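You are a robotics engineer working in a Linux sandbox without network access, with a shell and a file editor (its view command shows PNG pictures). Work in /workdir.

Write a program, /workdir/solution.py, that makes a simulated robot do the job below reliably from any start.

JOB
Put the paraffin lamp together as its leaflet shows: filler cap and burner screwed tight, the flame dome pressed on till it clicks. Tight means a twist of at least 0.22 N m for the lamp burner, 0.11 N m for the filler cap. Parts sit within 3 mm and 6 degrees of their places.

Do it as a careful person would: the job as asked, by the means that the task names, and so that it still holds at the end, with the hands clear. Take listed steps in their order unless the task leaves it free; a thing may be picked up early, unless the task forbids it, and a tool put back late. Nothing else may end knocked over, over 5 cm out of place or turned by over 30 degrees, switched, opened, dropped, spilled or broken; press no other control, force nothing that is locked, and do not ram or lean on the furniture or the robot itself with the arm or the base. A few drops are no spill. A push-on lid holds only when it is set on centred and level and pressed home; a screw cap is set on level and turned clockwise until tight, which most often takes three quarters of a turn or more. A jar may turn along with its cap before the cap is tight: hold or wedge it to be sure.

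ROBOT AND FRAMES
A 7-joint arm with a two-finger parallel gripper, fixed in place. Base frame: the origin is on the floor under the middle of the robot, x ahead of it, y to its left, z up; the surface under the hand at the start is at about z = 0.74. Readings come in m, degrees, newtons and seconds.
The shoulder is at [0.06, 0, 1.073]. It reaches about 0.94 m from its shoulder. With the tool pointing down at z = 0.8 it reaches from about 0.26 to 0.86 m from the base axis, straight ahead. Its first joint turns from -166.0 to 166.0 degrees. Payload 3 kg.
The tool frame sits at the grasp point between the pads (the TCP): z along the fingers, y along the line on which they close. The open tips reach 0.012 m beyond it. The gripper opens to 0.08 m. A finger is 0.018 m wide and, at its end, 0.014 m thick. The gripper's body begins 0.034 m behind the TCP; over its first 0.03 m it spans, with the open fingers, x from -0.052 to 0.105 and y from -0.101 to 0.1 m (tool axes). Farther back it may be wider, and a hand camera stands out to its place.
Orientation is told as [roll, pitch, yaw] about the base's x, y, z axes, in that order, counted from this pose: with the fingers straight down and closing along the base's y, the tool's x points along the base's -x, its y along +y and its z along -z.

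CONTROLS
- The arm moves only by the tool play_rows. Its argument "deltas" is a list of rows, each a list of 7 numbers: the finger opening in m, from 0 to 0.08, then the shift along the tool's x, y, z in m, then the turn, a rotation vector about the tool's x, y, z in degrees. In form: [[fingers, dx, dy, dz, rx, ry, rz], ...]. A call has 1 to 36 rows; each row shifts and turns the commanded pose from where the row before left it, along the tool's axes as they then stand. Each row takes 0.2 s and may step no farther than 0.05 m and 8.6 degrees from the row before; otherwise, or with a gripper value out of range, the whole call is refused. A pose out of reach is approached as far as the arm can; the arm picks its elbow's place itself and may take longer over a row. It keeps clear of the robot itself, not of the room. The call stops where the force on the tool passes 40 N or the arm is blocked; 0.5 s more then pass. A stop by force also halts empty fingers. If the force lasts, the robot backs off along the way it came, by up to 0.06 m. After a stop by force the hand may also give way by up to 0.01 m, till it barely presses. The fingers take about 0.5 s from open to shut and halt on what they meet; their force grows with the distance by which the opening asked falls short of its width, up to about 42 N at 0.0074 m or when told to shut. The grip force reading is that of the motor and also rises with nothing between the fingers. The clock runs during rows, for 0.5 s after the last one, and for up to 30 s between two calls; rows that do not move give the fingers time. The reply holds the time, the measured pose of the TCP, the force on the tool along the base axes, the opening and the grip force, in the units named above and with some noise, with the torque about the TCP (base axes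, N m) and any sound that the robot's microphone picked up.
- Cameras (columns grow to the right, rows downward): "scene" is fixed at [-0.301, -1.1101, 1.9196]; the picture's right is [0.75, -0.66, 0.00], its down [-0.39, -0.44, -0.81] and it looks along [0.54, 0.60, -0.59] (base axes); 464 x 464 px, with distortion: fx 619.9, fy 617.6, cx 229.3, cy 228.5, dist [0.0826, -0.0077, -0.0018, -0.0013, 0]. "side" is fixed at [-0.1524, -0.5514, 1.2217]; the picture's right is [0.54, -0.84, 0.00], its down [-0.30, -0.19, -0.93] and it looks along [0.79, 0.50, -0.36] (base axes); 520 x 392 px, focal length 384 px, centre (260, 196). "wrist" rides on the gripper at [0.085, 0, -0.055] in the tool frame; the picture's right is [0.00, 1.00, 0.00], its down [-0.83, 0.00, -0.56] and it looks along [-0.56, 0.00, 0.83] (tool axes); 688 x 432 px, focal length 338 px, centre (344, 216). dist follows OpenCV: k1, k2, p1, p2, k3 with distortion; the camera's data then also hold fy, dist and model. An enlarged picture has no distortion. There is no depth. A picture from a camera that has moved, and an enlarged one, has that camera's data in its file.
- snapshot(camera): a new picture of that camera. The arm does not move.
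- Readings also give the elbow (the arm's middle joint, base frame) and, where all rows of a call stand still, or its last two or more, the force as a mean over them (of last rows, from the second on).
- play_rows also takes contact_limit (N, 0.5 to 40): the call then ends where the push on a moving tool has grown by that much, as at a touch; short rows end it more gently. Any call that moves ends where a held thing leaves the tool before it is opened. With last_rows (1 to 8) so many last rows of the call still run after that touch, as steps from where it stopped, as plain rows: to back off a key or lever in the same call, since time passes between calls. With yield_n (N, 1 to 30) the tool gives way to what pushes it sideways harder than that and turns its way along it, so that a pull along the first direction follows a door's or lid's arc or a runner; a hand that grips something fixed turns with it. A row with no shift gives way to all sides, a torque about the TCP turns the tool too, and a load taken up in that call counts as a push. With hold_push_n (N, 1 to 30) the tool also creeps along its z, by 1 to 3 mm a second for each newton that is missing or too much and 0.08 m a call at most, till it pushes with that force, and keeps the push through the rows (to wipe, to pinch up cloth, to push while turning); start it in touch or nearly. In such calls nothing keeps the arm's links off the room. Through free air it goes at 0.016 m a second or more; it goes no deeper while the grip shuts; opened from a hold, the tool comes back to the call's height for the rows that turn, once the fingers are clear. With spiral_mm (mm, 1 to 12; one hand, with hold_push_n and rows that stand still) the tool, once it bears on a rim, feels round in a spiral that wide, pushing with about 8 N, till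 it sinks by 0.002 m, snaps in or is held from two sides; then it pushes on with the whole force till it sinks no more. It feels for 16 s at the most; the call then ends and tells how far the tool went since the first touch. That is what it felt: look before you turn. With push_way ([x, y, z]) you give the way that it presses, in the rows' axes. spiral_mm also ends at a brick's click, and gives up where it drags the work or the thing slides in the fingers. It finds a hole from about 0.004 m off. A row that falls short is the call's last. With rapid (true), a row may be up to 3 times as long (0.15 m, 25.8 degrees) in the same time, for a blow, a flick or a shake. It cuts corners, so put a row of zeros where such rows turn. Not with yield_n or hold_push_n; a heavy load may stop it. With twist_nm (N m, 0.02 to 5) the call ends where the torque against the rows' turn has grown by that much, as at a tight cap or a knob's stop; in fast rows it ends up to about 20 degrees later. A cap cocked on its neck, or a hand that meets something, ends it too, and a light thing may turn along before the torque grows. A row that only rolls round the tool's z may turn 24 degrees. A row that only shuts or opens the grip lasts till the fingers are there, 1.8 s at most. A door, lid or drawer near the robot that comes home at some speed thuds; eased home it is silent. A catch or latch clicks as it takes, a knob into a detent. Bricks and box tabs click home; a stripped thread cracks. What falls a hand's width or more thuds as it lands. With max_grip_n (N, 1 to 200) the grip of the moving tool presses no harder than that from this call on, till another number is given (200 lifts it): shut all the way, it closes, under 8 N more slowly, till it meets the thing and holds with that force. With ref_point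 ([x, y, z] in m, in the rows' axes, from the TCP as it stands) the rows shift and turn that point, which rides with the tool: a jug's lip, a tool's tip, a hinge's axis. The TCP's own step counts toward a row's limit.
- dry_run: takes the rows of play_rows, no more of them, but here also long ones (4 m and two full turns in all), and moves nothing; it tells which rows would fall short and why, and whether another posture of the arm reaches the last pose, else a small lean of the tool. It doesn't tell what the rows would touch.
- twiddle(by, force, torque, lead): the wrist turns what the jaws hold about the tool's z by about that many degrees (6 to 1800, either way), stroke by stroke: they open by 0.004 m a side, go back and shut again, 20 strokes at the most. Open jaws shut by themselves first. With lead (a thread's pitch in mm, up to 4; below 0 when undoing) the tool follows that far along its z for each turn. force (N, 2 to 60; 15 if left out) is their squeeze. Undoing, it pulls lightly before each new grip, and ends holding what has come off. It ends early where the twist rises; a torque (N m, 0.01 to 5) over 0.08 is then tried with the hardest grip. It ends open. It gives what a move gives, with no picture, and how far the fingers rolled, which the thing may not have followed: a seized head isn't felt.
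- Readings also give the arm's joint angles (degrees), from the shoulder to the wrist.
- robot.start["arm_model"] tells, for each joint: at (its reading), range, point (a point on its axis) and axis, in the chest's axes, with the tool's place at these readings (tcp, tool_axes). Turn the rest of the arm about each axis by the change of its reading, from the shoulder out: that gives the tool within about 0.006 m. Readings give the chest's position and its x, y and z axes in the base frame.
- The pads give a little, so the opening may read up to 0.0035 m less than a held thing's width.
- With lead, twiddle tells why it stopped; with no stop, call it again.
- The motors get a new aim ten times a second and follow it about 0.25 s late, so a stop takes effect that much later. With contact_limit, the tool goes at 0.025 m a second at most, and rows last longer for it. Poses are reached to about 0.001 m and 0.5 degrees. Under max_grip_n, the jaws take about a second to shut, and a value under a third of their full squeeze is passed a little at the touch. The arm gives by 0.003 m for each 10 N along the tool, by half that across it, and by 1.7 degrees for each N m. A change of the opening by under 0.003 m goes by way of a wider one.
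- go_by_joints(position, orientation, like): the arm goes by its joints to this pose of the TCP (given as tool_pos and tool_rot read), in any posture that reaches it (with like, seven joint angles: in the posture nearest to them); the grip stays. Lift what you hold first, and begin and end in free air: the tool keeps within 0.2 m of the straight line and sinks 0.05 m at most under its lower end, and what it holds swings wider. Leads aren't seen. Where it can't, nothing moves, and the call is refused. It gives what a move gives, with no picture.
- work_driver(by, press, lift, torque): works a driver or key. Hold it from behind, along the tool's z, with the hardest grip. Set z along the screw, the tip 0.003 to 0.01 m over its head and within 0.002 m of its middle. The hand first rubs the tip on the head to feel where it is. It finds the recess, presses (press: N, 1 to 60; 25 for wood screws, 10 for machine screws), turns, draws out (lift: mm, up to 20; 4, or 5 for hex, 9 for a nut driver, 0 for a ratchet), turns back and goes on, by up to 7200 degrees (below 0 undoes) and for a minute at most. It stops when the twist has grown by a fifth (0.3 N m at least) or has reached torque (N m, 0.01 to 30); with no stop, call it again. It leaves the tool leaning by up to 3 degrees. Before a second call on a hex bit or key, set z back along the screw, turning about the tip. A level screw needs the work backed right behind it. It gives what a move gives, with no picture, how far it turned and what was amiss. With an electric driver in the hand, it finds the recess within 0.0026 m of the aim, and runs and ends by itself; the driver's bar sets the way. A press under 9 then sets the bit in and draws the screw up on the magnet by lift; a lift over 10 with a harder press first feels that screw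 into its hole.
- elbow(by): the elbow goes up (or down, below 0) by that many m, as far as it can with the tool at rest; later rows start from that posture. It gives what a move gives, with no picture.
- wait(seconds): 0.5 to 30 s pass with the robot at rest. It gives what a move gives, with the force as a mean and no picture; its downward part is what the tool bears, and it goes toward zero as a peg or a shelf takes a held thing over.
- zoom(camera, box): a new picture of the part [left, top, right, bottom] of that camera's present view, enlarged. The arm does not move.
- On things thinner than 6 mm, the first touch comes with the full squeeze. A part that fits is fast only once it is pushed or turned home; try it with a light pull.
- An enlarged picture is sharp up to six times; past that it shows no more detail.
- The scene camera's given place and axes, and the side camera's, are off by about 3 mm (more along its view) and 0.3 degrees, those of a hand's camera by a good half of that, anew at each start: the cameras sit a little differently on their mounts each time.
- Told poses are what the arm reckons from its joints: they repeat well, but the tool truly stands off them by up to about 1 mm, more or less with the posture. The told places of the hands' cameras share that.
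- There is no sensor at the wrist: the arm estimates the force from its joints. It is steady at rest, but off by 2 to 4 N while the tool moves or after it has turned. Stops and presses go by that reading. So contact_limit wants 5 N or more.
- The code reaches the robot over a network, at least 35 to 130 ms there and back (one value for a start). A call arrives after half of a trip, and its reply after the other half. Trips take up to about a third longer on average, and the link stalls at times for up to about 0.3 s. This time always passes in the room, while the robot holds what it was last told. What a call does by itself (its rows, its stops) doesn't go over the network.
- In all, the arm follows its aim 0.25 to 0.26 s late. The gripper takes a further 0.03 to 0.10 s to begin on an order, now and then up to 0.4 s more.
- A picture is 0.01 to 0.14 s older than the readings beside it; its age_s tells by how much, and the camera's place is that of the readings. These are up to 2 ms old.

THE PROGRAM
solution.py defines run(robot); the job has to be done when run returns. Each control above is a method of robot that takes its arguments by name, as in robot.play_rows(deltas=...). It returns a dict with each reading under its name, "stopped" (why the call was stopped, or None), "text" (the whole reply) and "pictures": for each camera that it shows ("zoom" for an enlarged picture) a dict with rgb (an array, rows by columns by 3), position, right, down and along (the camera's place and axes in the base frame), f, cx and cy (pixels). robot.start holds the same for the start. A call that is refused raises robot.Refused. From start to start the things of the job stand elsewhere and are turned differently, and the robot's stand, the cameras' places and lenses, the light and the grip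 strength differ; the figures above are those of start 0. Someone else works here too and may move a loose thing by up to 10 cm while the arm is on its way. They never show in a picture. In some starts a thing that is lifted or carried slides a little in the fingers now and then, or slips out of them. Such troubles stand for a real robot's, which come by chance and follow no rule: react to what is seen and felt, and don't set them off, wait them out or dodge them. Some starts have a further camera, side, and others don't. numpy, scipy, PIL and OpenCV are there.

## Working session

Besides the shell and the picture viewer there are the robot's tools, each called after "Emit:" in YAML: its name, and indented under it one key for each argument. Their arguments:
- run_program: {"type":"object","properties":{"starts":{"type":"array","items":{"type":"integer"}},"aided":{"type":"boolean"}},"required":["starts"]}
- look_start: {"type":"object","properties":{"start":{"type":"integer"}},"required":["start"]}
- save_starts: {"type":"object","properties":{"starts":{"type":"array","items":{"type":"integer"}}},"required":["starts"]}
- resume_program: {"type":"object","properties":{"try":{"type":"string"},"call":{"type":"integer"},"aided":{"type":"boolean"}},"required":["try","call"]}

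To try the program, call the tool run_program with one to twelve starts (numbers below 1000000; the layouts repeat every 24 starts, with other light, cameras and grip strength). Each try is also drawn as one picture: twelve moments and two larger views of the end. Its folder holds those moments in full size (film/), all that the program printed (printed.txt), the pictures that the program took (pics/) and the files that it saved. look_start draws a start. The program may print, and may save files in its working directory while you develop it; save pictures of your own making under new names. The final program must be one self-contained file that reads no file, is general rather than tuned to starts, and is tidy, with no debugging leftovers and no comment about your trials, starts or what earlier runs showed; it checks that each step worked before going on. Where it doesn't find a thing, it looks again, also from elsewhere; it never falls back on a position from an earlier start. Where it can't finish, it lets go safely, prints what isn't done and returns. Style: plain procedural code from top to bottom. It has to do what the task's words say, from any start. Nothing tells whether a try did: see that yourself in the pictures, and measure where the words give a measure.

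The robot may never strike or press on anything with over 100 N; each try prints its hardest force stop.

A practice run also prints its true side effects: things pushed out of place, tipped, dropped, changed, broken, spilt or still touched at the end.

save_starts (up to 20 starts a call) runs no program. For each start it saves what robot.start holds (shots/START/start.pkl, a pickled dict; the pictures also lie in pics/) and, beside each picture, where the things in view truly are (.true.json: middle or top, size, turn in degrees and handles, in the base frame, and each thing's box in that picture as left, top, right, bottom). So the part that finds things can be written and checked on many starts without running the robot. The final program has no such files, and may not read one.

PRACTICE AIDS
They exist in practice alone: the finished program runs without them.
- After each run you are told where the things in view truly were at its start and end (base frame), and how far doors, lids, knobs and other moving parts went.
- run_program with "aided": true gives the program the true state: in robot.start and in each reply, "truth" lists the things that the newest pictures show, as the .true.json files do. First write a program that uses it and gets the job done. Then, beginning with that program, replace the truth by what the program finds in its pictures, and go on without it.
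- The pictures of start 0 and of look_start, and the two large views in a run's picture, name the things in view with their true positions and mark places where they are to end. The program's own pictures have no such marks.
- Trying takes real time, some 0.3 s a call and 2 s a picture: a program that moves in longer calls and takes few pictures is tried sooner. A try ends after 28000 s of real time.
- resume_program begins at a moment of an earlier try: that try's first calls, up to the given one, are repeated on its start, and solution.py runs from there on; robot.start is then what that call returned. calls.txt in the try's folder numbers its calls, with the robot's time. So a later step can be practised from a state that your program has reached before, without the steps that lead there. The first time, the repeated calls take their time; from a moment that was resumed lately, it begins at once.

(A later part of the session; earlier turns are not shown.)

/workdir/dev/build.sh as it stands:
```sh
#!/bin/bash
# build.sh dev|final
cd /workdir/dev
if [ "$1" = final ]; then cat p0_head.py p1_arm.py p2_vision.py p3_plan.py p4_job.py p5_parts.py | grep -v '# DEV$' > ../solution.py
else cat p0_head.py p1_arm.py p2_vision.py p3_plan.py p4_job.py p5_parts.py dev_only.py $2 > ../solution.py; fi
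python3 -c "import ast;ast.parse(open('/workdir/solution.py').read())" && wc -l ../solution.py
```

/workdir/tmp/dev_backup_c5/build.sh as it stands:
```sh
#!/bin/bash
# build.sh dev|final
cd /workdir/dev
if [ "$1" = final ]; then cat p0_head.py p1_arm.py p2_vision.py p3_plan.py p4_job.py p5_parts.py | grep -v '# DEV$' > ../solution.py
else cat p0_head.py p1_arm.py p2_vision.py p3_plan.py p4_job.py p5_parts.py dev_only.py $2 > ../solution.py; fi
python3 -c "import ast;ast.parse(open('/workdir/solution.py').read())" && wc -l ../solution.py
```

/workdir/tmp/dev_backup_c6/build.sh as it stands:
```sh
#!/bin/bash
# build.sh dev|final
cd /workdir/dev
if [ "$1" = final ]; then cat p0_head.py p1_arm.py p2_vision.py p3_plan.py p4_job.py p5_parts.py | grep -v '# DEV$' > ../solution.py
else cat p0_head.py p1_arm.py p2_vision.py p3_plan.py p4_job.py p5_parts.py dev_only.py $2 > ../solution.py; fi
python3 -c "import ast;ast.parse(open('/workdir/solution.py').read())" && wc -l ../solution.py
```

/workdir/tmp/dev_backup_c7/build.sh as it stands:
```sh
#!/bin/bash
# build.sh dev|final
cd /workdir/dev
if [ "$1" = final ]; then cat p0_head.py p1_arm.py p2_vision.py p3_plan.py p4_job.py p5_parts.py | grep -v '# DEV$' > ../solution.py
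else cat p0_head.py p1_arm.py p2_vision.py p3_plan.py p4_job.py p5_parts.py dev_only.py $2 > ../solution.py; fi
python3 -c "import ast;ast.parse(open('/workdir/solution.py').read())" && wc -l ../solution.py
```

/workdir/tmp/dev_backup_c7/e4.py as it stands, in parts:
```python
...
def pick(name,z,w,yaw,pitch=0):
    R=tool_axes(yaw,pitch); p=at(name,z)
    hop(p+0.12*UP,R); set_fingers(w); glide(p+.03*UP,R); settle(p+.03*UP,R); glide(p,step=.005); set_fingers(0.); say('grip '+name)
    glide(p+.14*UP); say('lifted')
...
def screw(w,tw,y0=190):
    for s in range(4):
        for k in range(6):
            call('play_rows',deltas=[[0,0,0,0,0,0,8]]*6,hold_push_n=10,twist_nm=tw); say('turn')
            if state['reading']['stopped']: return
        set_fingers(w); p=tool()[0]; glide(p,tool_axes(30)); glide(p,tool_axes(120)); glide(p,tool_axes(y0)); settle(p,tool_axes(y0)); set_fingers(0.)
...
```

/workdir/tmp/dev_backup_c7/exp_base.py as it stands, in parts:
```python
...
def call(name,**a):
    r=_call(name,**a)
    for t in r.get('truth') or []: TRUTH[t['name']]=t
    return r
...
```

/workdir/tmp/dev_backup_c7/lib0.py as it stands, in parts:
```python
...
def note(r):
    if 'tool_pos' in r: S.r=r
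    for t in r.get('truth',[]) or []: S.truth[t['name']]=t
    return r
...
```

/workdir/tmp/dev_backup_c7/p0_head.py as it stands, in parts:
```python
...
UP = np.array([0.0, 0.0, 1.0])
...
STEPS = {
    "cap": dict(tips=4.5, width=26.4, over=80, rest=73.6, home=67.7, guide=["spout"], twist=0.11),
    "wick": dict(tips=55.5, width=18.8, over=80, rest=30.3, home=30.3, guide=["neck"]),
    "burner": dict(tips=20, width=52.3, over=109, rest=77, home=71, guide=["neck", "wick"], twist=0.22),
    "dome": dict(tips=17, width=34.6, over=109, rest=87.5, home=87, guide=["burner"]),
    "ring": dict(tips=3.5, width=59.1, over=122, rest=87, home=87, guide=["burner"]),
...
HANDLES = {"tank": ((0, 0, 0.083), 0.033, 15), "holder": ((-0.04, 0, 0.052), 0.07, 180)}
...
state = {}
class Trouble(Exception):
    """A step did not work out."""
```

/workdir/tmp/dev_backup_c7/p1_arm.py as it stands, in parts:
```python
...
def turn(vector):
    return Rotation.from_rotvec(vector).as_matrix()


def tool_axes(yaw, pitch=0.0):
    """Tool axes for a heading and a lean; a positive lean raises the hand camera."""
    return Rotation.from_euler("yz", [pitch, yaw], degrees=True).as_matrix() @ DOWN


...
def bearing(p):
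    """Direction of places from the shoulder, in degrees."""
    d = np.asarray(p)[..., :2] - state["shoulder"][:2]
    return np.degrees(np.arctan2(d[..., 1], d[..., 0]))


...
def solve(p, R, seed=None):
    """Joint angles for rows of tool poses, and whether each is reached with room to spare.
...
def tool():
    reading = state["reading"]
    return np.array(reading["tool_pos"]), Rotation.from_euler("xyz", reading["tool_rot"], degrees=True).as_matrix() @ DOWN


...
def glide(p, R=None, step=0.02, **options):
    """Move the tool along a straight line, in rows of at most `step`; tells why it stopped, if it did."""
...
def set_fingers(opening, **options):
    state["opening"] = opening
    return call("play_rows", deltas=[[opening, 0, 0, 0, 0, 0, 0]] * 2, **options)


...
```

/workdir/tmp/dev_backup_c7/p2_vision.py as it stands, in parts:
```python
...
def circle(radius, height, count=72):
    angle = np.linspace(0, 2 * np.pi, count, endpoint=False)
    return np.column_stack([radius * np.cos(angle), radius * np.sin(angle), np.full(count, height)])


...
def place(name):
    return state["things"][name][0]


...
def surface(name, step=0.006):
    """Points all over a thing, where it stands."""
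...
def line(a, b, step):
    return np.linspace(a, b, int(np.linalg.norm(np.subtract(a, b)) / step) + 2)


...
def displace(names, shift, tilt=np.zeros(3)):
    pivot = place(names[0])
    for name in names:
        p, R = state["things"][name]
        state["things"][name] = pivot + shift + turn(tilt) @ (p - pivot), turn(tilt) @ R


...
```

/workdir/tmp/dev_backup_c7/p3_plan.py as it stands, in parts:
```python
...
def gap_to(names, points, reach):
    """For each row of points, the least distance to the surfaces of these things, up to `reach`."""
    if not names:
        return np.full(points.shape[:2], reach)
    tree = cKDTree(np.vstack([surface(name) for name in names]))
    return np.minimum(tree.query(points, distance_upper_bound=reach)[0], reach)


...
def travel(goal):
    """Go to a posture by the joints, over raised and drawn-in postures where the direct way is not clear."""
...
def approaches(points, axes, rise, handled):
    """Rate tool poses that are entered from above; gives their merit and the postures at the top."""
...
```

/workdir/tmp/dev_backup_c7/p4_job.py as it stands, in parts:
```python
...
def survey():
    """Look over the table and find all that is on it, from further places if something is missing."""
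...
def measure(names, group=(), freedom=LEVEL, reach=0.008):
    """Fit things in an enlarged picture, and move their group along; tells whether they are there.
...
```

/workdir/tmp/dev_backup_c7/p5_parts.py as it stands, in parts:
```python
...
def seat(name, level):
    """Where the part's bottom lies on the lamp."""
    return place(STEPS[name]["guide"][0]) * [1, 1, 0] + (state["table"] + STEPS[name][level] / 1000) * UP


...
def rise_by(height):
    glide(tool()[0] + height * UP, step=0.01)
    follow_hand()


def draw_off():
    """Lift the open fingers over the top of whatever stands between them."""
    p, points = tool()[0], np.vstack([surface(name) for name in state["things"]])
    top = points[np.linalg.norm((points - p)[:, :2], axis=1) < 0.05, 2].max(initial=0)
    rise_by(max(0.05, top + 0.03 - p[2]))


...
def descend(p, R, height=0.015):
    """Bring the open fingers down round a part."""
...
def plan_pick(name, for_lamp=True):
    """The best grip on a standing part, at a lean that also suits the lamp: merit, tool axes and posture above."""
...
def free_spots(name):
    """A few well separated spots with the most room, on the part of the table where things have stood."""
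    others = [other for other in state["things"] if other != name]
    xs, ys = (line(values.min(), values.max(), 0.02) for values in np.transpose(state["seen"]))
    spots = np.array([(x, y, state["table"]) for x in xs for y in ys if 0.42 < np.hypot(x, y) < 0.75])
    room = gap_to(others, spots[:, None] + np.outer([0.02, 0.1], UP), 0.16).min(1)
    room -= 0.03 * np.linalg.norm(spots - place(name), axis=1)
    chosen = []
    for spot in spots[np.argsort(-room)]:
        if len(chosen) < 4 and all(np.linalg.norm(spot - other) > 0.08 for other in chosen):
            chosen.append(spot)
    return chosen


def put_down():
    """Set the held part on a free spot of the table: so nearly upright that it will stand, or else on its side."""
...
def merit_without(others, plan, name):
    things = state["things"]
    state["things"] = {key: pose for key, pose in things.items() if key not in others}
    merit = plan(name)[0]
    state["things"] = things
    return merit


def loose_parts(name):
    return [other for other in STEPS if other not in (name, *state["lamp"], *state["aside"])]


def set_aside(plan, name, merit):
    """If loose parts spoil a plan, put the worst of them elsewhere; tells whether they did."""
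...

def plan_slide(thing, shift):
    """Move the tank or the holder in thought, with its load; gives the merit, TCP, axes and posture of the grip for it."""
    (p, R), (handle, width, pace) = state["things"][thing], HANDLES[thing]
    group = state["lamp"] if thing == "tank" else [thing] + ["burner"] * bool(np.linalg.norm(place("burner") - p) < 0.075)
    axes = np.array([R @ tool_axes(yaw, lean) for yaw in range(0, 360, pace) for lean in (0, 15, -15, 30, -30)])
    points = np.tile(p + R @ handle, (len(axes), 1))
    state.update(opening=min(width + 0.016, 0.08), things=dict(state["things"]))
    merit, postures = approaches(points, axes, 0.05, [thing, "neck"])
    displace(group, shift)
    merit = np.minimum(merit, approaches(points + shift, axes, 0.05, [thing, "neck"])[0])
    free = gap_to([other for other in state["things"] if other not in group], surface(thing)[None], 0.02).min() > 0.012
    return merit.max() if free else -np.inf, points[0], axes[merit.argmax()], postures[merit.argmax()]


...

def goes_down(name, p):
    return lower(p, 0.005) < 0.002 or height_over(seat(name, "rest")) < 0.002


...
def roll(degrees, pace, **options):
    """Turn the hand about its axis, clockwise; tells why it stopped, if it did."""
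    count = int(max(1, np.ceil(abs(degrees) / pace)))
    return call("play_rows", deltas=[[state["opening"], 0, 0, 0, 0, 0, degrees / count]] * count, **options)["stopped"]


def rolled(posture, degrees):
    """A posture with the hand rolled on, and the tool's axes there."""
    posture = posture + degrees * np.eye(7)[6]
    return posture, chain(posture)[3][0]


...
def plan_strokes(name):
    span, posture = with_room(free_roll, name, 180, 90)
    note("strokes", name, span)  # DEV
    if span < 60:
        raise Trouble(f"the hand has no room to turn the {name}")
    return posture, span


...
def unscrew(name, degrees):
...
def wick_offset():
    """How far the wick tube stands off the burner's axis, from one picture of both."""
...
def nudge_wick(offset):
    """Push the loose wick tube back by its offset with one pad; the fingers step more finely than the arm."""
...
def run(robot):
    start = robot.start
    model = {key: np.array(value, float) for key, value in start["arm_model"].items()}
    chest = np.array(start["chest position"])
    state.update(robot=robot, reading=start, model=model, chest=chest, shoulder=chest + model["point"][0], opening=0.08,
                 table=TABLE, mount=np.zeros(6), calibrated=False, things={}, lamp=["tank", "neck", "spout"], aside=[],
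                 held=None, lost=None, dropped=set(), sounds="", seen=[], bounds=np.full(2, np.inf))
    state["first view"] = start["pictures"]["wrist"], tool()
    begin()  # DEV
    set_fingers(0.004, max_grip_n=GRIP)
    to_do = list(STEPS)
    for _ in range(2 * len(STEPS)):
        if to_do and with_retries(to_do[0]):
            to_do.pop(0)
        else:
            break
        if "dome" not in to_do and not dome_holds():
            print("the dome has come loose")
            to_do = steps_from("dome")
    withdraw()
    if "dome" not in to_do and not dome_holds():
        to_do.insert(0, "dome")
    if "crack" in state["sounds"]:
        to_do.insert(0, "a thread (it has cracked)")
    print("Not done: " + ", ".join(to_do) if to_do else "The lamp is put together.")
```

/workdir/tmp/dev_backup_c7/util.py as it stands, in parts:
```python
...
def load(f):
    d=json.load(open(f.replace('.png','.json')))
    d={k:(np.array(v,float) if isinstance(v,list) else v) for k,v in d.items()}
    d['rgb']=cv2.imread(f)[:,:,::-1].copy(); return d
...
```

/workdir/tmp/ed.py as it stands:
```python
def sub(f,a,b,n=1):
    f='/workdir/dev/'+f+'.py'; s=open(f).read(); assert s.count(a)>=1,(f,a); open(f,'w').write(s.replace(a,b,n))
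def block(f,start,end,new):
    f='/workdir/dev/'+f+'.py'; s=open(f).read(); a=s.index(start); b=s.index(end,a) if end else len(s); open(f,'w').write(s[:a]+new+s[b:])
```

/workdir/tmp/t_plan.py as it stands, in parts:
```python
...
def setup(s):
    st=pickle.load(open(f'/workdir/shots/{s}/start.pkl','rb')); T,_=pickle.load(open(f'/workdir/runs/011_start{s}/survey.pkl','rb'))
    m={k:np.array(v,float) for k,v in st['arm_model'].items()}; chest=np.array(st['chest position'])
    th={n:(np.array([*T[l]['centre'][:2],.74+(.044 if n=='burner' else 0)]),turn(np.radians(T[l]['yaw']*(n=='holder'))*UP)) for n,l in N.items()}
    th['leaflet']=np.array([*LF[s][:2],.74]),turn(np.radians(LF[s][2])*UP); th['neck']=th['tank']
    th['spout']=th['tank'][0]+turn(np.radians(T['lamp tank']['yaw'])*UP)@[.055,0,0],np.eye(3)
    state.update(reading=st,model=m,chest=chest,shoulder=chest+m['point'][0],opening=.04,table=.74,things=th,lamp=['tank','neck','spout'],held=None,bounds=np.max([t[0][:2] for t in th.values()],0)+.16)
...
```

```bash
cd /workdir
cd tmp; python3 - <<'E'
from ed import *
block('p5_parts','def nudge_wick','def dome_holds','''def nudge_wick(offset):
    """Push the loose wick tube back by its offset with one pad; the fingers step more finely than the arm.

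    Each step starts from just a little wider, so that the pad does not knock the tube on."""
    way = offset / np.linalg.norm(offset)
    posture, span = plan_strokes("burner")
    along = way @ rolled(posture, 0)[1]
    posture, R = rolled(posture, min(span, np.degrees(np.arctan2(-along[0], along[1])) % 180))
    travel(posture)
    set_fingers(0.036)
    measure(["wick"], reach=0.003)
    descend(place("wick") - 0.003 * way + 0.086 * UP, R, 0.008)
    call("wait", seconds=0.5)
    measure(["wick"], reach=0.002)
    goal = place("wick") - offset
    for opening in np.arange(2 * ((place("wick") - tool()[0]) @ way + 0.0112), 0.019, -0.0008):
        set_fingers(opening + 0.0032)
        set_fingers(opening)
        measure(["wick"], reach=0.002)
        note("nudge", opening * 1000, (place("wick") - goal) @ way * 1000, (place("wick") - goal) * 1000)  # DEV
        if (place("wick") - goal) @ way < 0.00025:
            break
    set_fingers(0.036)
    rise_by(0.03)


def centre_wick(within):
    """The tight burner clamps the wick tube, and the dome only holds if the tube stands in the middle."""
    for limit in within + np.array([0, 0.00005, 0.0001, 0.00015, 0.0002]):
        offset = wick_offset()
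        if np.linalg.norm(offset) < limit:
            return
        unscrew("burner", 100)
        nudge_wick(offset)
        screw("burner")
    raise Trouble("the wick tube does not stay in the middle of the burner")


''')
E
cd ..; cat > dev/x.py <<'E'
def fit_part(name):
    for shift, yaw in (([-0.05, 0.0, 0], 0), ([0.0, -0.0, 0], 70)):
        pass
    pick('chimney', for_lamp=False); put_down()
    before = state['things']
    shift = np.array([-0.13, 0.04, 0])
    merit, p, R, posture = plan_slide('tank', shift)
    print(merit, p, R[:, 2])
    after, state["things"], opening = state["things"], before, state["opening"]
    travel(posture); set_fingers(opening); descend(p, R, 0.025)
    print(set_fingers(0.0)['width'], glide(p + shift, step=0.003, contact_limit=25), state['reading']['force'])
    state['things'] = after
    set_fingers(opening); draw_off()
    R = tool_axes(bearing(place('tank')) + 180)
    p = place('tank') + 0.083 * UP
    travel(solve(p + .05 * UP, R)[0][0]); measure(['neck'], state['lamp']); p = place('tank') + 0.083 * UP
    descend(p, R, .025); set_fingers(0.0); print(roll(-70, 4), state['reading']['wrist_torque']); set_fingers(opening); draw_off()
    raise KeyError
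def run(robot, _run=run):
    try: _run(robot)
    except KeyError: pass
E
dev/build.sh dev x.py
```

```text
1654 ../solution.py
```

Emit:
run_program:
  starts: [19]
  aided: true

```text
start 19: the program ran to its end; ended at 157 s after 100 calls; force stops 0; side effects: none; picture: runs/061_start19/film.png
truly, at the start (base frame, m): lamp tank middle [0.835, -0.212, 0.78], turned -2.0 degrees; wick tube middle [0.645, -0.514, 0.78], turned 68.0 degrees; shade ring middle [0.908, 0.042, 0.746], turned 104.0 degrees; lamp chimney middle [0.651, -0.165, 0.807], turned 30.0 degrees; lamp shade middle [0.744, 0.045, 0.782], turned -112.0 degrees; filler cap middle [0.725, -0.363, 0.749], turned -174.0 degrees; lamp burner middle [0.63, -0.367, 0.799], turned -82.0 degrees; flame dome middle [0.844, -0.07, 0.757], turned 168.0 degrees; wooden wick holder middle [0.624, -0.328, 0.768], turned -82.0 degrees
truly, at the end (base frame, m): lamp tank middle [0.726, -0.168, 0.78], turned 15.0 degrees; wick tube middle [0.645, -0.514, 0.78], turned 68.0 degrees; shade ring middle [0.908, 0.042, 0.746], turned 104.0 degrees; lamp chimney middle [0.628, -0.09, 0.807], turned 40.0 degrees; lamp shade middle [0.744, 0.045, 0.782], turned -112.0 degrees; filler cap middle [0.725, -0.363, 0.749], turned -174.0 degrees; lamp burner middle [0.63, -0.367, 0.799], turned -82.0 degrees; flame dome middle [0.844, -0.07, 0.757], turned 168.0 degrees; wooden wick holder middle [0.624, -0.328, 0.768], turned -82.0 degrees
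-inf [ 0.83428614 -0.2108013   0.82116894] [ 0.25       -0.0669873  -0.96592583]
0.0337 None [5.4, -0.5, -2.0]
stopped in row 10: the held thing left the tool; the commanded pose is now the measured one [-0.3, 0.13, -0.14]
```

```bash
cd /workdir
tail -12 runs/061_start19/log.txt | cut -c1-150; cat tmp/t_rand3.py; cat tmp/t_rand.py | head -50
```

```text
53 t85 grip chimney 0.0366 26.1
54 t85 inhand chimney 0.681 1 [0.501 -0.99 -1.01] [0.072 -0.039 0] fit02
55 t87 put down chimney [0.626 -0.093 0.738] 0.172 0
55 t87 travel 0.015 [0.047 0.047] (0 8 0)
61 t93 inhand chimney 0.684 1 [-3.2 -0.4 -0.1] [0.682 0.3 0.007] fit03
63 t97 lower [0.567 0.238 -0.964] (-0.5 0.1 0.4)
65 t100 travel 0.003 [0.025 0.037] (0 80 33)
74 t115 lower [0.114 -0.699 -0.469] (-1.3 0.8 1.1)
83 t133 travel 0.000283 [0.026 0.039] (0 180 6)
87 t140 measure (neck) 0.211 0.242 [8.3 -3 0] err[-3.4  0.2] fit04
93 t148 lower [0.514 0.101 0.331] (0.7 2 1.6)
98 t154 STOP play_rows stopped in row 10: the held thing left the tool; the commanded pose is now the measured one
from t_rand import *
class Done(Exception): pass
def nop(*a,**k): return None
def setf(o,**k): state['opening']=o; return {'width':HANDLES[state['aside'][-1]][1] if state['aside'] and state['aside'][-1] in HANDLES else 0}
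def pick_(name,for_lamp=True): state['things'][name]=np.array([2.,2,.74]),np.eye(3)
for k,v in dict(travel=nop,descend=nop,glide=nop,draw_off=nop,set_fingers=setf,pick=pick_,put_down=nop).items(): setattr(t_plan,k,v)
def one(seed):
    gen(seed); state['aside']=[]; out=[]; t0=time.time(); t_plan.note=lambda *a,**k: out.append(str(a[1:6])) if a[0]=='slide' else None
    if seed==94:
        for n in list(STEPS)[:-1]: state['things'][n]=seat(n,'rest'),np.eye(3); state['lamp'].append(n)
        return seed,with_room(plan_pick,'shade',.3,-5)[0],plan_pick('shade',False)[0]
    a=with_room(free_roll,'cap',180,90)[0]; b=with_room(plan_pick,'cap',.3,-5)[0]; c=free_roll('burner')[0]
    return seed,a,round(b,2),c,state['aside'],out,round(time.time()-t0)
np.set_printoptions(precision=3,suppress=True,legacy='1.25')
with mp.Pool(2) as p:
    for r in p.imap(one,(6,7,21,31,49,56,64,91,93,94)): print(r)
from t_plan import *
import t_plan, multiprocessing as mp
def open_round(name,width=None): state['opening']=STEPS[name]['width']/1000+(.009 if name=='ring' else .016)
t_plan.open_round=open_round
BOX={'tank':(.52,.84,-.32,.12),'cap':(.4,.9,-.53,0),'wick':(.45,.85,-.53,-.12),'dome':(.31,.93,-.38,.16),'ring':(.45,.82,-.16,.25),'chimney':(.45,.92,-.4,.2),'shade':(.58,.85,.04,.43)}
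def gen(seed):
    rng=np.random.default_rng(seed); setup(seed%12); T=state['things']; rest={n:T.pop(n) for n in (*BOX,'neck','spout')}
    for n,(a,b,c,d) in BOX.items():
        while 1:
            p=np.array([rng.uniform(a,b),rng.uniform(c,d),.74]); T[n]=p,np.eye(3)
            lf=(p-T['leaflet'][0])@T['leaflet'][1]
            if np.hypot(*p[:2])<(.85 if n=='tank' else .93) and (lf[1]<-.1 or abs(lf[0])>.22) and gap_to([o for o in T if o!=n],surface(n,.012)[None],.1).min()>.03 and np.linalg.norm(p-T['holder'][0])>.06: break
    T['neck']=T['tank']; T['spout']=T['tank'][0]+turn(rng.uniform(0,7)*UP)@[.055,0,0],np.eye(3)
    state['bounds']=np.max([t[0][:2] for t in T.values()],0)+.16
def one(seed):
    gen(seed); T=state['things']; bad=[]
    for name in STEPS:
        loose=[o for o in STEPS if o not in (name,*state['lamp'])]
        m=merit_without(loose,plan_pick,name)
        if m<0: bad.append(f"{name} pick {m:.1f} at {place(name)[:2].round(2)} r{np.hypot(*place(name)[:2]):.2f} gapleaf {gap_to(['leaflet'],surface(name)[None],.3).min():.2f} gaptank {gap_to(['tank'],surface(name)[None],.3).min():.2f} gaphold {gap_to(['holder'],surface(name)[None],.3).min():.2f}")
        T[name]=seat(name,'rest'),np.eye(3); state['lamp'].append(name)
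        if 'twist' in STEPS[name]:
            s=merit_without(loose,free_roll,name)
            if s<100: bad.append(f'{name} roll {s} r{np.hypot(*place(name)[:2]):.3f}')
    return seed,f"tank r{np.hypot(*place('tank')[:2]):.2f} gap {gap_to(['leaflet'],surface('tank')[None],.3).min():.2f}",bad
if __name__=='__main__':
    with mp.Pool(2) as p:
        n=0
        for s,t,bad in p.imap(one,range(int(sys.argv[1]),int(sys.argv[2]))):
            if bad: n+=1; print(s,t,bad,flush=True)
        print('bad',n)
```

View /workdir/runs/061_start19/film.png

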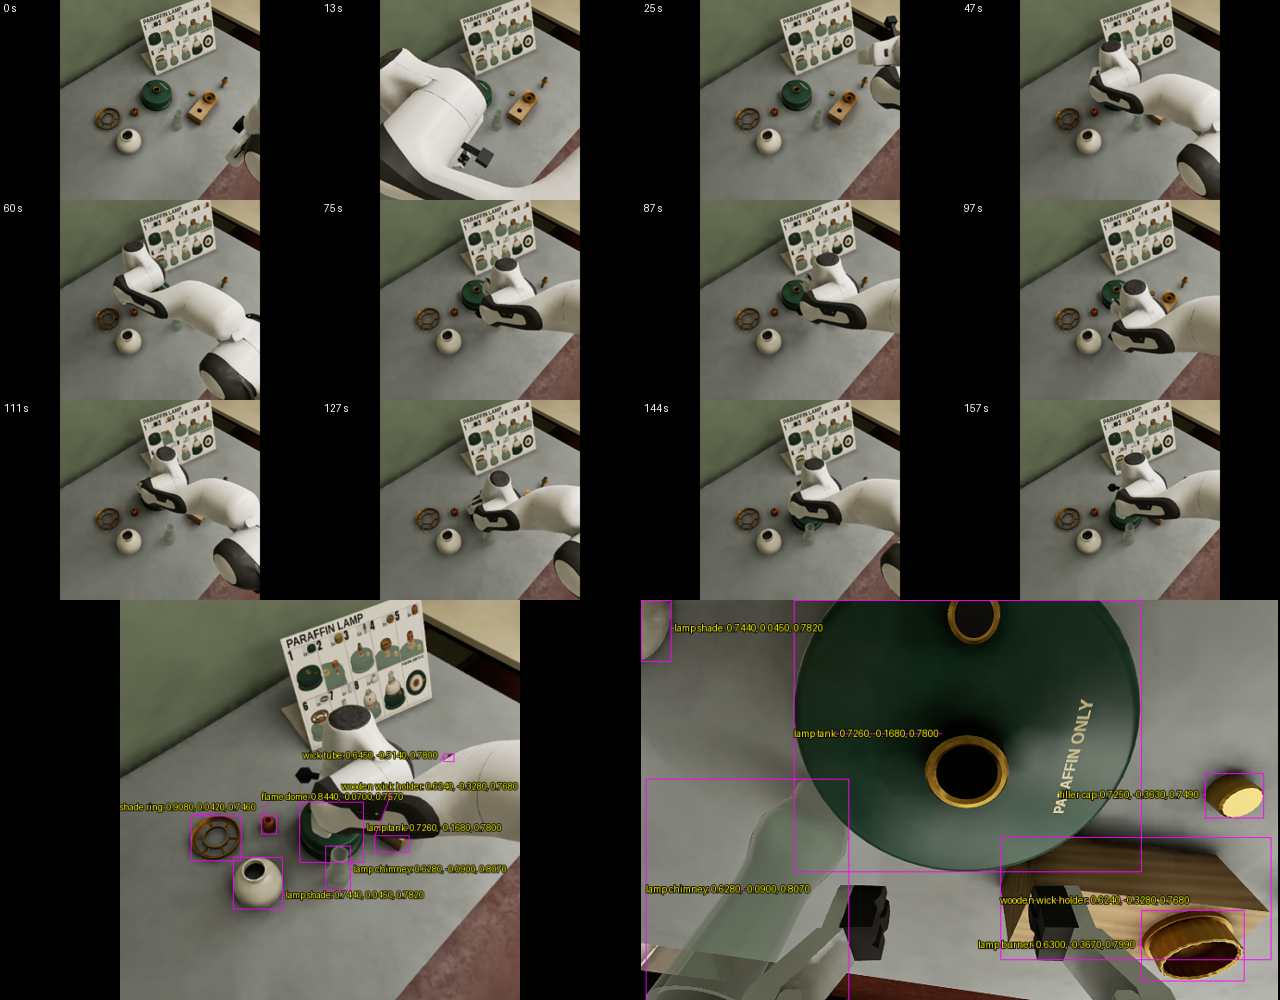

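```bash
cd /workdir/tmp; cat t_plan.py | head -30; python3 - <<'E'
import pickle,numpy as np
for s in range(12):
    T,_=pickle.load(open(f'/workdir/runs/011_start{s}/survey.pkl','rb')); t=T['lamp tank']; c=np.array(t['centre'][:2]); a=np.radians(t['yaw'])
    print(s,'tank r %.3f spout r %.3f'%(np.hypot(*(c-[.06,0])),np.hypot(*(c+.055*np.array([np.cos(a),np.sin(a)])-[.06,0]))))
E
```

```text
import pickle,sys,time
def note(*a,**k): pass
src=''.join(open(f'/workdir/dev/{f}.py').read() for f in('p0_head','p1_arm','p2_vision','p3_plan','p4_job','p5_parts')); exec(src)
N={'tank':'lamp tank','shade':'lamp shade','ring':'shade ring','burner':'lamp burner','dome':'flame dome','wick':'wick tube','cap':'filler cap','chimney':'lamp chimney','holder':'wooden wick holder'}
LF={0:(.934,-.388,-104),1:(.994,-.352,-88),2:(.9,-.337,-91),3:(.902,-.456,-80),4:(.934,-.504,-90),5:(.953,-.129,-87),6:(1.062,-.18,-92),7:(.994,-.36,-88),8:(.764,-.346,-71),9:(1.038,-.364,-82),10:(.946,-.368,-90),11:(1.046,-.388,-94)}
def setup(s):
    st=pickle.load(open(f'/workdir/shots/{s}/start.pkl','rb')); T,_=pickle.load(open(f'/workdir/runs/011_start{s}/survey.pkl','rb'))
    m={k:np.array(v,float) for k,v in st['arm_model'].items()}; chest=np.array(st['chest position'])
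    th={n:(np.array([*T[l]['centre'][:2],.74+(.044 if n=='burner' else 0)]),turn(np.radians(T[l]['yaw']*(n=='holder'))*UP)) for n,l in N.items()}
    th['leaflet']=np.array([*LF[s][:2],.74]),turn(np.radians(LF[s][2])*UP); th['neck']=th['tank']
    th['spout']=th['tank'][0]+turn(np.radians(T['lamp tank']['yaw'])*UP)@[.055,0,0],np.eye(3)
    state.update(reading=st,model=m,chest=chest,shoulder=chest+m['point'][0],opening=.04,table=.74,things=th,lamp=['tank','neck','spout'],held=None,bounds=np.max([t[0][:2] for t in th.values()],0)+.16)
if __name__=='__main__':
  for s in map(int,sys.argv[1:]):
    setup(s); t0=time.time(); out=f'{s}: '
    for name,step in STEPS.items():
        state['opening']=step['width']/1000+.018
        ignore = [name, "holder"] if name == "burner" else [name]
        rise = PROFILES[name][:, 1].max() - step["tips"] / 1000 + 0.045
        out+='\n  '+name[:4]
        for lean in (62, 70) if name == "shade" else (0, 15, 25, 35, 45, 55, -15):
            a=plan_grip(name, place(name), lean, rise, ignore)[0]; b=plan_grip(name, seat(name, "rest"), lean, lift_over(name), state["lamp"] + [name])[0]
            out+=f' {lean}:{a:.1f}/{b:.1f}'
            if min(a,b)>1.25: break
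        state['things'][name]=seat(name,'home'),np.eye(3); state['lamp'].append(name)
    print(out.replace('\n  ',' |'),round(time.time()-t0))
0 tank r 0.781 spout r 0.771
1 tank r 0.619 spout r 0.565
2 tank r 0.607 spout r 0.552
3 tank r 0.573 spout r 0.564
4 tank r 0.724 spout r 0.706
5 tank r 0.614 spout r 0.669
6 tank r 0.562 spout r 0.522
7 tank r 0.482 spout r 0.507
8 tank r 0.512 spout r 0.566
9 tank r 0.725 spout r 0.672
10 tank r 0.635 spout r 0.618
11 tank r 0.718 spout r 0.772
```

```bash
cd /workdir/tmp; python3 - <<'E'
from ed import *
block('p5_parts','def plan_slide','def goes_down','''def load_of(thing):
    """The tank or the holder, with what stands on it."""
    if thing == "tank":
        return state["lamp"]
    return [name for name in (thing, "burner") if name in state["things"] and np.linalg.norm(place(name) - place(thing)) < 0.075]


def plan_slide(thing, shift):
    """The grip for sliding the tank or the holder: its merit, less for each thing in the way, TCP, axes and posture above."""
    (p, R), (handle, width, pace), load = state["things"][thing], HANDLES[thing], load_of(thing)
    axes = np.array([R @ tool_axes(yaw, lean) for yaw in range(0, 360, pace) for lean in (0, 15, -15, 30, -30)])
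    points = np.tile(p + R @ handle, (len(axes), 1))
    way = surface(thing, 0.01) + line(0.25 * shift, shift, 0.02)[:, None]
    in_way = sum(gap_to([other], way, 0.02).min() < 0.012 for other in state["things"] if other not in load)
    state["opening"] = min(width + 0.016, 0.08)
    merit, postures = approaches(points, axes, 0.05, [thing, "neck"])
    displace(load, shift)
    merit = np.minimum(merit, approaches(points + shift, axes, 0.05, [thing, "neck"])[0])
    displace(load, -shift)
    return max(merit.max(), -1) - 2 * in_way, points[0], axes[merit.argmax()], postures[merit.argmax()]


def slide_by(thing, shift):
    """Slide the tank or the holder over the table, in short legs, as it creeps in the fingers."""
    way = place(thing) + line(0 * shift, shift, 0.041)[1:]
    state["kept free"] = way
    while (merit := plan_slide(thing, shift)[0]) < 0:
        if not set_aside(lambda thing: plan_slide(thing, shift), thing, merit):
            raise Trouble(f"there is no room to slide the {thing}")
    for goal in way:
        leg = (goal - place(thing)) * [1, 1, 0]
        (merit, p, R, posture), opening = plan_slide(thing, leg), state["opening"]
        if merit < 0:
            raise Trouble(f"the {thing} can't be slid on")
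        travel(posture)
        set_fingers(opening)
        descend(p, R, 0.025)
        if abs(set_fingers(0.0)["width"] - HANDLES[thing][1]) > 0.004 or glide(p + leg, step=0.003, contact_limit=25):
            raise Trouble(f"the {thing} could not be slid")
        displace(load_of(thing), leg)
        set_fingers(opening)
        draw_off()
        survey()


def slide_away(plan, name, merit, good):
    """If it helps a plan, slide the holder a little, or the tank a little or towards the arm; tells whether it did."""
    movable = ["holder"] * ("holder" not in state["aside"]) + ["tank"] * ("burner" not in state["lamp"])
    rounds = [[(thing, shift) for thing in movable for shift in circle(0.04, 0, 8)]]
    if "tank" in movable and np.hypot(*place("tank")[:2]) > 0.7:
        inward = turn(np.outer(np.radians(bearing(place("tank")) + np.arange(120, 241, 20)), UP))[:, :, 0]
        rounds += [[("tank", distance * way) for way in inward] for distance in (0.08, 0.12, 0.16)]
    options = [(merit, 0, None, None)]
    for thing, shift in (slide for slides in rounds if max(options, key=lambda option: option[0])[0] < good for slide in slides):
        if merit_without(loose_parts(name), lambda thing: plan_slide(thing, shift), thing) > 0:
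            ease, load = plan_slide(thing, shift)[0], load_of(thing)
            displace(load, shift)
            options.append((min(merit_without(loose_parts(name), plan, name), good), ease, thing, shift))
            displace(load, -shift)
    better, _, thing, shift = max(options, key=lambda option: option[:2])
    note("slide", name, merit, better, _, thing, shift, len(options))  # DEV
    if better <= merit + 0.25:
        return False
    state["aside"].append(thing)
    slide_by(thing, shift)
    return True


def with_room(plan, name, good, poor):
    """Make a plan for a part, after making room for it if its merit is not good, or even poor."""
    while (best := plan(name))[0] < good:
        if not (set_aside(plan, name, best[0]) or best[0] < poor and slide_away(plan, name, best[0], good)):
            break
    return best


''')
sub('p5_parts','''    room -= 0.03 * np.linalg.norm(spots - place(name), axis=1)
''','''    room = np.minimum(room, np.linalg.norm(spots[:, None] - state["kept free"], axis=2).min(1, initial=1) - 0.08)
    room -= 0.03 * np.linalg.norm(spots - place(name), axis=1)
''')
sub('p5_parts','''    state["first view"] = start["pictures"]["wrist"], tool()
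''','''    state["first view"], state["kept free"] = (start["pictures"]["wrist"], tool()), np.zeros((0, 3))
''')
E
grep -n "with_room" ../dev/p5_parts.py
```

```text
106:    merit, R, posture = with_room(plan_pick, name, 0.3, -5) if for_lamp else plan_pick(name, False)
260:        merit, width, opening, p, R, posture = with_room(plan_fallen, name, -5, -5)
365:def with_room(plan, name, good, poor):
459:    span, posture = with_room(free_roll, name, 180, 90)
637:            with_room(free_roll, name, 180, 90)
```

```bash
cd /workdir/tmp; python3 - <<'E'
from ed import *
block('p5_parts','def plan_slide','def with_room','''def plan_slide(thing, shift):
    """The grip for sliding the tank or the holder: merit, TCP, axes and posture above. Things in the way lower the merit."""
    (p, R), (handle, width, pace), load = state["things"][thing], HANDLES[thing], load_of(thing)
    axes = np.array([R @ tool_axes(yaw, lean) for yaw in range(0, 360, pace) for lean in (0, 15, -15, 30, -30)])
    points = np.tile(p + R @ handle, (len(axes), 1))
    way = surface(thing, 0.01) + line(0.25 * shift, shift, 0.02)[:, None]
    in_way = sum(gap_to([other], way, 0.02).min() < 0.012 for other in state["things"] if other not in load)
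    was, state["opening"] = state["opening"], min(width + 0.016, 0.08)
    merit, postures = approaches(points, axes, 0.05, [thing, "neck"])
    displace(load, shift)
    merit = np.minimum(merit, approaches(points + shift, axes, 0.05, [thing, "neck"])[0])
    displace(load, -shift)
    state["opening"] = was
    return max(merit.max(), -1) - 2 * in_way, points[0], axes[merit.argmax()], postures[merit.argmax()]


def slide_by(thing, shift):
    """Clear the way and slide the tank or the holder over the table, in short legs, as it creeps in the fingers."""
    state["kept free"] = way = place(thing) + line(0 * shift, shift, 0.041)[1:]
    while (merit := plan_slide(thing, shift)[0]) < 0:
        if not set_aside(lambda thing: plan_slide(thing, shift), thing, merit):
            raise Trouble(f"there is no room to slide the {thing}")
    width = HANDLES[thing][1]
    for goal in way:
        leg = (goal - place(thing)) * [1, 1, 0]
        merit, p, R, posture = plan_slide(thing, leg)
        if merit < 0:
            raise Trouble(f"the {thing} can't be slid on")
        set_fingers(min(width + 0.016, 0.08))
        travel(posture)
        descend(p, R, 0.025)
        if abs(set_fingers(0.0)["width"] - width) > 0.004 or glide(p + leg, step=0.003, contact_limit=25):
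            raise Trouble(f"the {thing} could not be slid")
        displace(load_of(thing), leg)
        set_fingers(min(width + 0.016, 0.08))
        draw_off()
        survey()


def possible_slides():
    """Lists of slides, short ones first. The holder must stay near its place; a far tank may come a good way in."""
    movable = ["holder"] * ("holder" not in state["aside"])
    movable += ["tank"] * ("burner" not in state["lamp"] and state["aside"].count("tank") < 3)
    lists = [[(thing, shift) for thing in movable for shift in circle(0.04, 0, 8)]]
    if "tank" in movable and np.hypot(*place("tank")[:2]) > 0.7:
        inward = turn(np.outer(np.radians(bearing(place("tank")) + np.arange(120, 241, 20)), UP))[:, :, 0]
        lists += [[("tank", distance * way) for way in inward] for distance in (0.08, 0.12, 0.16)]
    return lists


def slide_away(plan, name, merit, good):
    """If it helps a plan to slide the tank or the holder, do so; tells whether it did."""
    best = merit + 0.25, np.inf, None, None
    for slides in possible_slides():
        for thing, shift in slides:
            if merit_without(loose_parts(name), lambda thing: plan_slide(thing, shift), thing) > 0:
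                ease, load = plan_slide(thing, shift)[0], load_of(thing)
                displace(load, shift)
                rating = min(merit_without(loose_parts(name), plan, name), good), ease
                displace(load, -shift)
                if rating > best[:2]:
                    best = *rating, thing, shift
        if best[0] >= good:
            break
    note("slide", name, merit, *best)  # DEV
    if best[2]:
        state["aside"].append(best[2])
        slide_by(*best[2:])
    return bool(best[2])


''')
E
cd ..; dev/build.sh dev; python3 - <<'E'
import re
s=open('/workdir/runs/061_start19/log.txt').read(); print('\n'.join(l for l in s.splitlines() if 'prism' in l))
E
```

```text
1671 ../solution.py
20 t25 prism leaflet [0.99 -0.532 0.74] -102 0.657
20 t25 prism holder [0.626 -0.324 0.74] 276 0.679
39 t64 prism holder [0.626 -0.324 0.738] 276 0.686
```

```bash
cd /workdir/tmp; cat > t_rand4.py <<'E'
from t_rand import *
import t_rand
def nop(*a,**k): return None
LOGS=[]
def setf(o,**k): state['opening']=o; return {'width':HANDLES[[a for a in state['aside'] if a in HANDLES][-1]][1]}
def pick_(name,for_lamp=True):
    if np.isinf(plan_pick(name,False)[0]): raise Trouble('no pick '+name)
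    state['cur']=name
def put_(): n=state['cur']; state['things'][n]=free_spots(n)[0],np.eye(3); LOGS.append(n+'>')
for k,v in dict(travel=nop,descend=nop,glide=nop,draw_off=nop,survey=nop,set_fingers=setf,pick=pick_,put_down=put_).items(): setattr(t_plan,k,v)
L19=dict(tank=(.835,-.212,-2),wick=(.645,-.514,0),ring=(.908,.042,0),chimney=(.651,-.165,0),shade=(.744,.045,0),cap=(.725,-.363,0),burner=(.63,-.367,0),dome=(.844,-.07,0),holder=(.626,-.326,-84),leaflet=(.99,-.532,-102))
def gen2(seed):
    rng=np.random.default_rng(seed); setup(seed%12); T=state['things']
    if seed<0 or seed%3==0:
        for n,(x,y,a) in L19.items(): T[n]=np.array([x,y,.74+.044*(n=='burner')]),turn(np.radians(a)*UP)
    if seed>=0:
        B=dict(t_rand.BOX,tank=(.7,.88,-.32,.12),shade=(.49,.95,.04,.43),ring=(.45,.91,-.16,.25))
        for n in (*B,'neck','spout'): T.pop(n)
        for n,(a,b,c,d) in B.items():
            while 1:
                p=np.array([rng.uniform(a,b),rng.uniform(c,d),.74]); T[n]=p,np.eye(3)
                lf=(p-T['leaflet'][0])@T['leaflet'][1]
                if np.hypot(*p[:2])<(.89 if n=='tank' else .95) and (lf[1]<-.1 or abs(lf[0])>.22) and gap_to([o for o in T if o!=n],surface(n,.012)[None],.1).min()>.03 and np.linalg.norm(p-T['holder'][0])>.06: break
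    T['neck']=T['tank']; T['spout']=T['tank'][0]+turn((rng.uniform(0,7) if seed>=0 else 0)*UP)@[.055,0,0],np.eye(3)
    state['seen']=[t[0][:2] for t in T.values()]; state['bounds']=np.max(state['seen'],0)+.16
    state.update(aside=[]); state['kept free']=np.zeros((0,3))
def one(seed):
    rng0=np.random.default_rng; np.random.default_rng=lambda s: rng0(abs(s))
    gen2(seed); np.random.default_rng=rng0; LOGS.clear(); t0=time.time(); r0=np.hypot(*place('tank')[:2]); bad=[]
    t_plan.note=lambda *a,**k: LOGS.append('slide(%s %.0f>%.1f %s %s)'%(a[1],a[2],a[3],a[5],None if a[6] is None else (a[6][:2]*1000).round())) if a[0]=='slide' else None
    try:
        for name in STEPS:
            if 'twist' in STEPS[name]: with_room(free_roll,name,180,90)
            m=with_room(plan_pick,name,.3,-5)[0]
            if np.isinf(m): bad.append(f"{name} pick at {place(name)[:2].round(2)} free {plan_pick(name,False)[0]:.1f}")
            state['things'][name]=seat(name,'rest'),np.eye(3); state['lamp'].append(name)
            if 'twist' in STEPS[name]:
                s=with_room(free_roll,name,180,90)[0]
                if s<100: bad.append(f'{name} roll {s}')
    except Trouble as t: bad.append(str(t))
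    return seed,'r%.2f'%r0,' '.join(LOGS),'BAD %s'%bad if bad else '',round(time.time()-t0)
if __name__=='__main__':
    with mp.Pool(2) as p:
        for r in p.imap(one,range(int(sys.argv[1]),int(sys.argv[2]))): print(*r,flush=True)
E
nproc; timeout 560 python3 t_rand4.py -1 23
```

```text
2
-1 r0.86 slide(cap 0>180.0 tank [-73. -33.]) slide(cap -inf>0.3 tank [28. 28.]) slide(cap 0>180.0 tank [-28. -28.])  174
0 r0.84   14
1 r0.80   7
2 r0.81   6
3 r0.85   7
4 r0.87 slide(cap 0>180.0 tank [-28.  28.])  31
5 r0.72 chimney>  13
6 r0.81   12
7 r0.82 slide(cap -inf>0.3 holder [-28.  28.])  84
8 r0.77   13
9 r0.88 slide(burner 0>180.0 tank [-28.  28.])  34
10 r0.83   8
11 r0.73 chimney>  13
12 r0.75   8
13 r0.86 slide(cap 0>180.0 tank [-65.  47.])  51
14 r0.83   9
15 r0.83   5
16 r0.81   9
17 r0.72   7
18 r0.77   12
19 r0.78   8
20 r0.73 slide(ring -inf>-inf None None) BAD ['ring pick at [ 0.9  -0.04] free -inf'] 39
21 r0.84   10
22 r0.72 slide(cap -inf>0.3 tank [-28.  28.])  100
```

```bash
cd /workdir/tmp; cat > t_19.py <<'E'
from t_rand4 import *
rng0=np.random.default_rng; np.random.default_rng=lambda s: rng0(abs(s)); gen2(-1)
print('pick0',plan_pick('cap')[0])
T0=dict(state['things'])
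for lst in possible_slides()[1:3]:
  for thing,shift in lst:
    state['things']=dict(T0)
    a=merit_without(loose_parts('cap'), lambda t: plan_slide(t, shift), thing); e=plan_slide(thing,shift)[0]
    displace(state['lamp'],shift)
    print((shift[:2]*1000).round(),'%.2f %.2f'%(a,e),merit_without(loose_parts('cap'),free_roll,'cap'),'pick %.2f'%merit_without(loose_parts('cap'),plan_pick,'cap'), end=' ')
    displace(['holder','burner'],np.array([-.04,0,0])); print('w/ holder %.2f'%merit_without(loose_parts('cap'),plan_pick,'cap'))
E
python3 t_19.py
```

```text
pick0 -inf
[-20.  77.] 1.44 -0.56 0 pick 0.63 w/ holder 1.19
[-46.  66.] 1.44 -0.61 240 pick 0.63 w/ holder 1.19
[-65.  46.] 1.44 1.35 240 pick 0.63 w/ holder 1.19
[-77.  21.] 1.44 -0.83 240 pick 0.31 w/ holder 0.96
[-80.  -7.] 1.44 1.34 240 pick -inf w/ holder 0.78
[-73. -33.] 1.44 1.43 240 pick -inf w/ holder 0.57
[-57. -56.] 1.44 1.44 0 pick -inf w/ holder 0.51
[-30. 116.] 1.44 -0.56 0 pick 0.63 w/ holder 1.19
[-68.  99.] 1.44 -0.56 240 pick 0.63 w/ holder 1.39
[-98.  69.] 1.44 -1.14 240 pick 0.63 w/ holder 1.39
[-116.   32.] -0.56 -5.00 240 pick -inf w/ holder 1.17
[-120.  -10.] -0.56 -3.31 240 pick -inf w/ holder -inf
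[-109.  -50.] -2.56 -2.56 240 pick -inf w/ holder -inf
[-85. -84.] -0.56 -0.56 240 pick -inf w/ holder -inf
```

```bash
cd /workdir/tmp; python3 - <<'E'
from ed import *
sub('p5_parts','''                rating = min(merit_without(loose_parts(name), plan, name), good), ease
''','''                apart = np.linalg.norm(place(thing) - place(name))
                rating = min(merit_without(loose_parts(name), plan, name), good), ease + 3 * apart
''')
sub('p5_parts','''    """If it helps a plan to slide the tank or the holder, do so; tells whether it did."""
    best =''','''    """If it helps a plan to slide the tank or the holder, do so; tells whether it did.

    Of slides that help enough, an easy one that leads away from the part is taken."""
    best =''')
E
python3 t_rand4.py -1 0; cd ..; dev/build.sh dev
```

```text
-1 r0.86 slide(cap 0>180.0 tank [-65.  46.]) chimney>  71
1674 ../solution.py
```

Emit:
run_program:
  starts: [19,16]
  aided: true

```text
start 19: the program ran to its end; ended at 1138 s after 716 calls; force stops 0; side effects: none; picture: runs/062_start19/film.png
truly, at the start (base frame, m): lamp tank middle [0.835, -0.212, 0.78], turned -2.0 degrees; wick tube middle [0.645, -0.514, 0.78], turned 68.0 degrees; shade ring middle [0.908, 0.042, 0.746], turned 104.0 degrees; lamp chimney middle [0.651, -0.165, 0.807], turned 30.0 degrees; lamp shade middle [0.744, 0.045, 0.782], turned -112.0 degrees; filler cap middle [0.725, -0.363, 0.749], turned -174.0 degrees; lamp burner middle [0.63, -0.367, 0.799], turned -82.0 degrees; flame dome middle [0.844, -0.07, 0.757], turned 168.0 degrees; wooden wick holder middle [0.624, -0.328, 0.768], turned -82.0 degrees
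truly, at the end (base frame, m): lamp tank middle [0.772, -0.166, 0.78], turned -17.0 degrees; wick tube middle [0.772, -0.166, 0.809], turned 96.0 degrees; shade ring middle [0.772, -0.166, 0.833], turned 85.0 degrees; lamp chimney middle [0.772, -0.166, 0.894], turned 30.0 degrees; lamp shade middle [0.773, -0.166, 0.871], turned -102.0 degrees; filler cap middle [0.825, -0.182, 0.816], turned -106.0 degrees; lamp burner middle [0.772, -0.166, 0.826], turned 42.0 degrees; flame dome middle [0.772, -0.166, 0.844], turned 158.0 degrees
shade: go_by_joints was refused: it found no way there; nothing moved
The lamp is put together.

start 16: the program ran to its end; ended at 649 s after 434 calls; force stops 0; side effects: none; picture: runs/062_start16/film.png
truly, at the start (base frame, m): lamp tank middle [0.665, 0.006, 0.78], turned -5.0 degrees; wick tube middle [0.713, -0.449, 0.78], turned 151.0 degrees; shade ring middle [0.491, -0.087, 0.746], turned 172.0 degrees; lamp chimney middle [0.685, 0.257, 0.807], turned -28.0 degrees; lamp shade middle [0.49, 0.274, 0.782], turned -36.0 degrees; filler cap middle [0.607, -0.141, 0.749], turned -87.0 degrees; lamp burner middle [0.531, -0.372, 0.799], turned -124.0 degrees; flame dome middle [0.823, 0.034, 0.757], turned 178.0 degrees; wooden wick holder middle [0.553, -0.339, 0.768], turned -124.0 degrees
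truly, at the end (base frame, m): lamp tank middle [0.666, 0.007, 0.78], turned -7.0 degrees; wick tube middle [0.666, 0.007, 0.809], turned 179.0 degrees; shade ring middle [0.666, 0.006, 0.833], turned -178.0 degrees; lamp chimney middle [0.665, 0.007, 0.894], turned -48.0 degrees; lamp shade middle [0.665, 0.006, 0.871], turned -86.0 degrees; filler cap middle [0.721, 0.0, 0.816], turned -79.0 degrees; lamp burner middle [0.666, 0.007, 0.826], turned -102.0 degrees; flame dome middle [0.666, 0.007, 0.844], turned 179.0 degrees
The lamp is put together.
```

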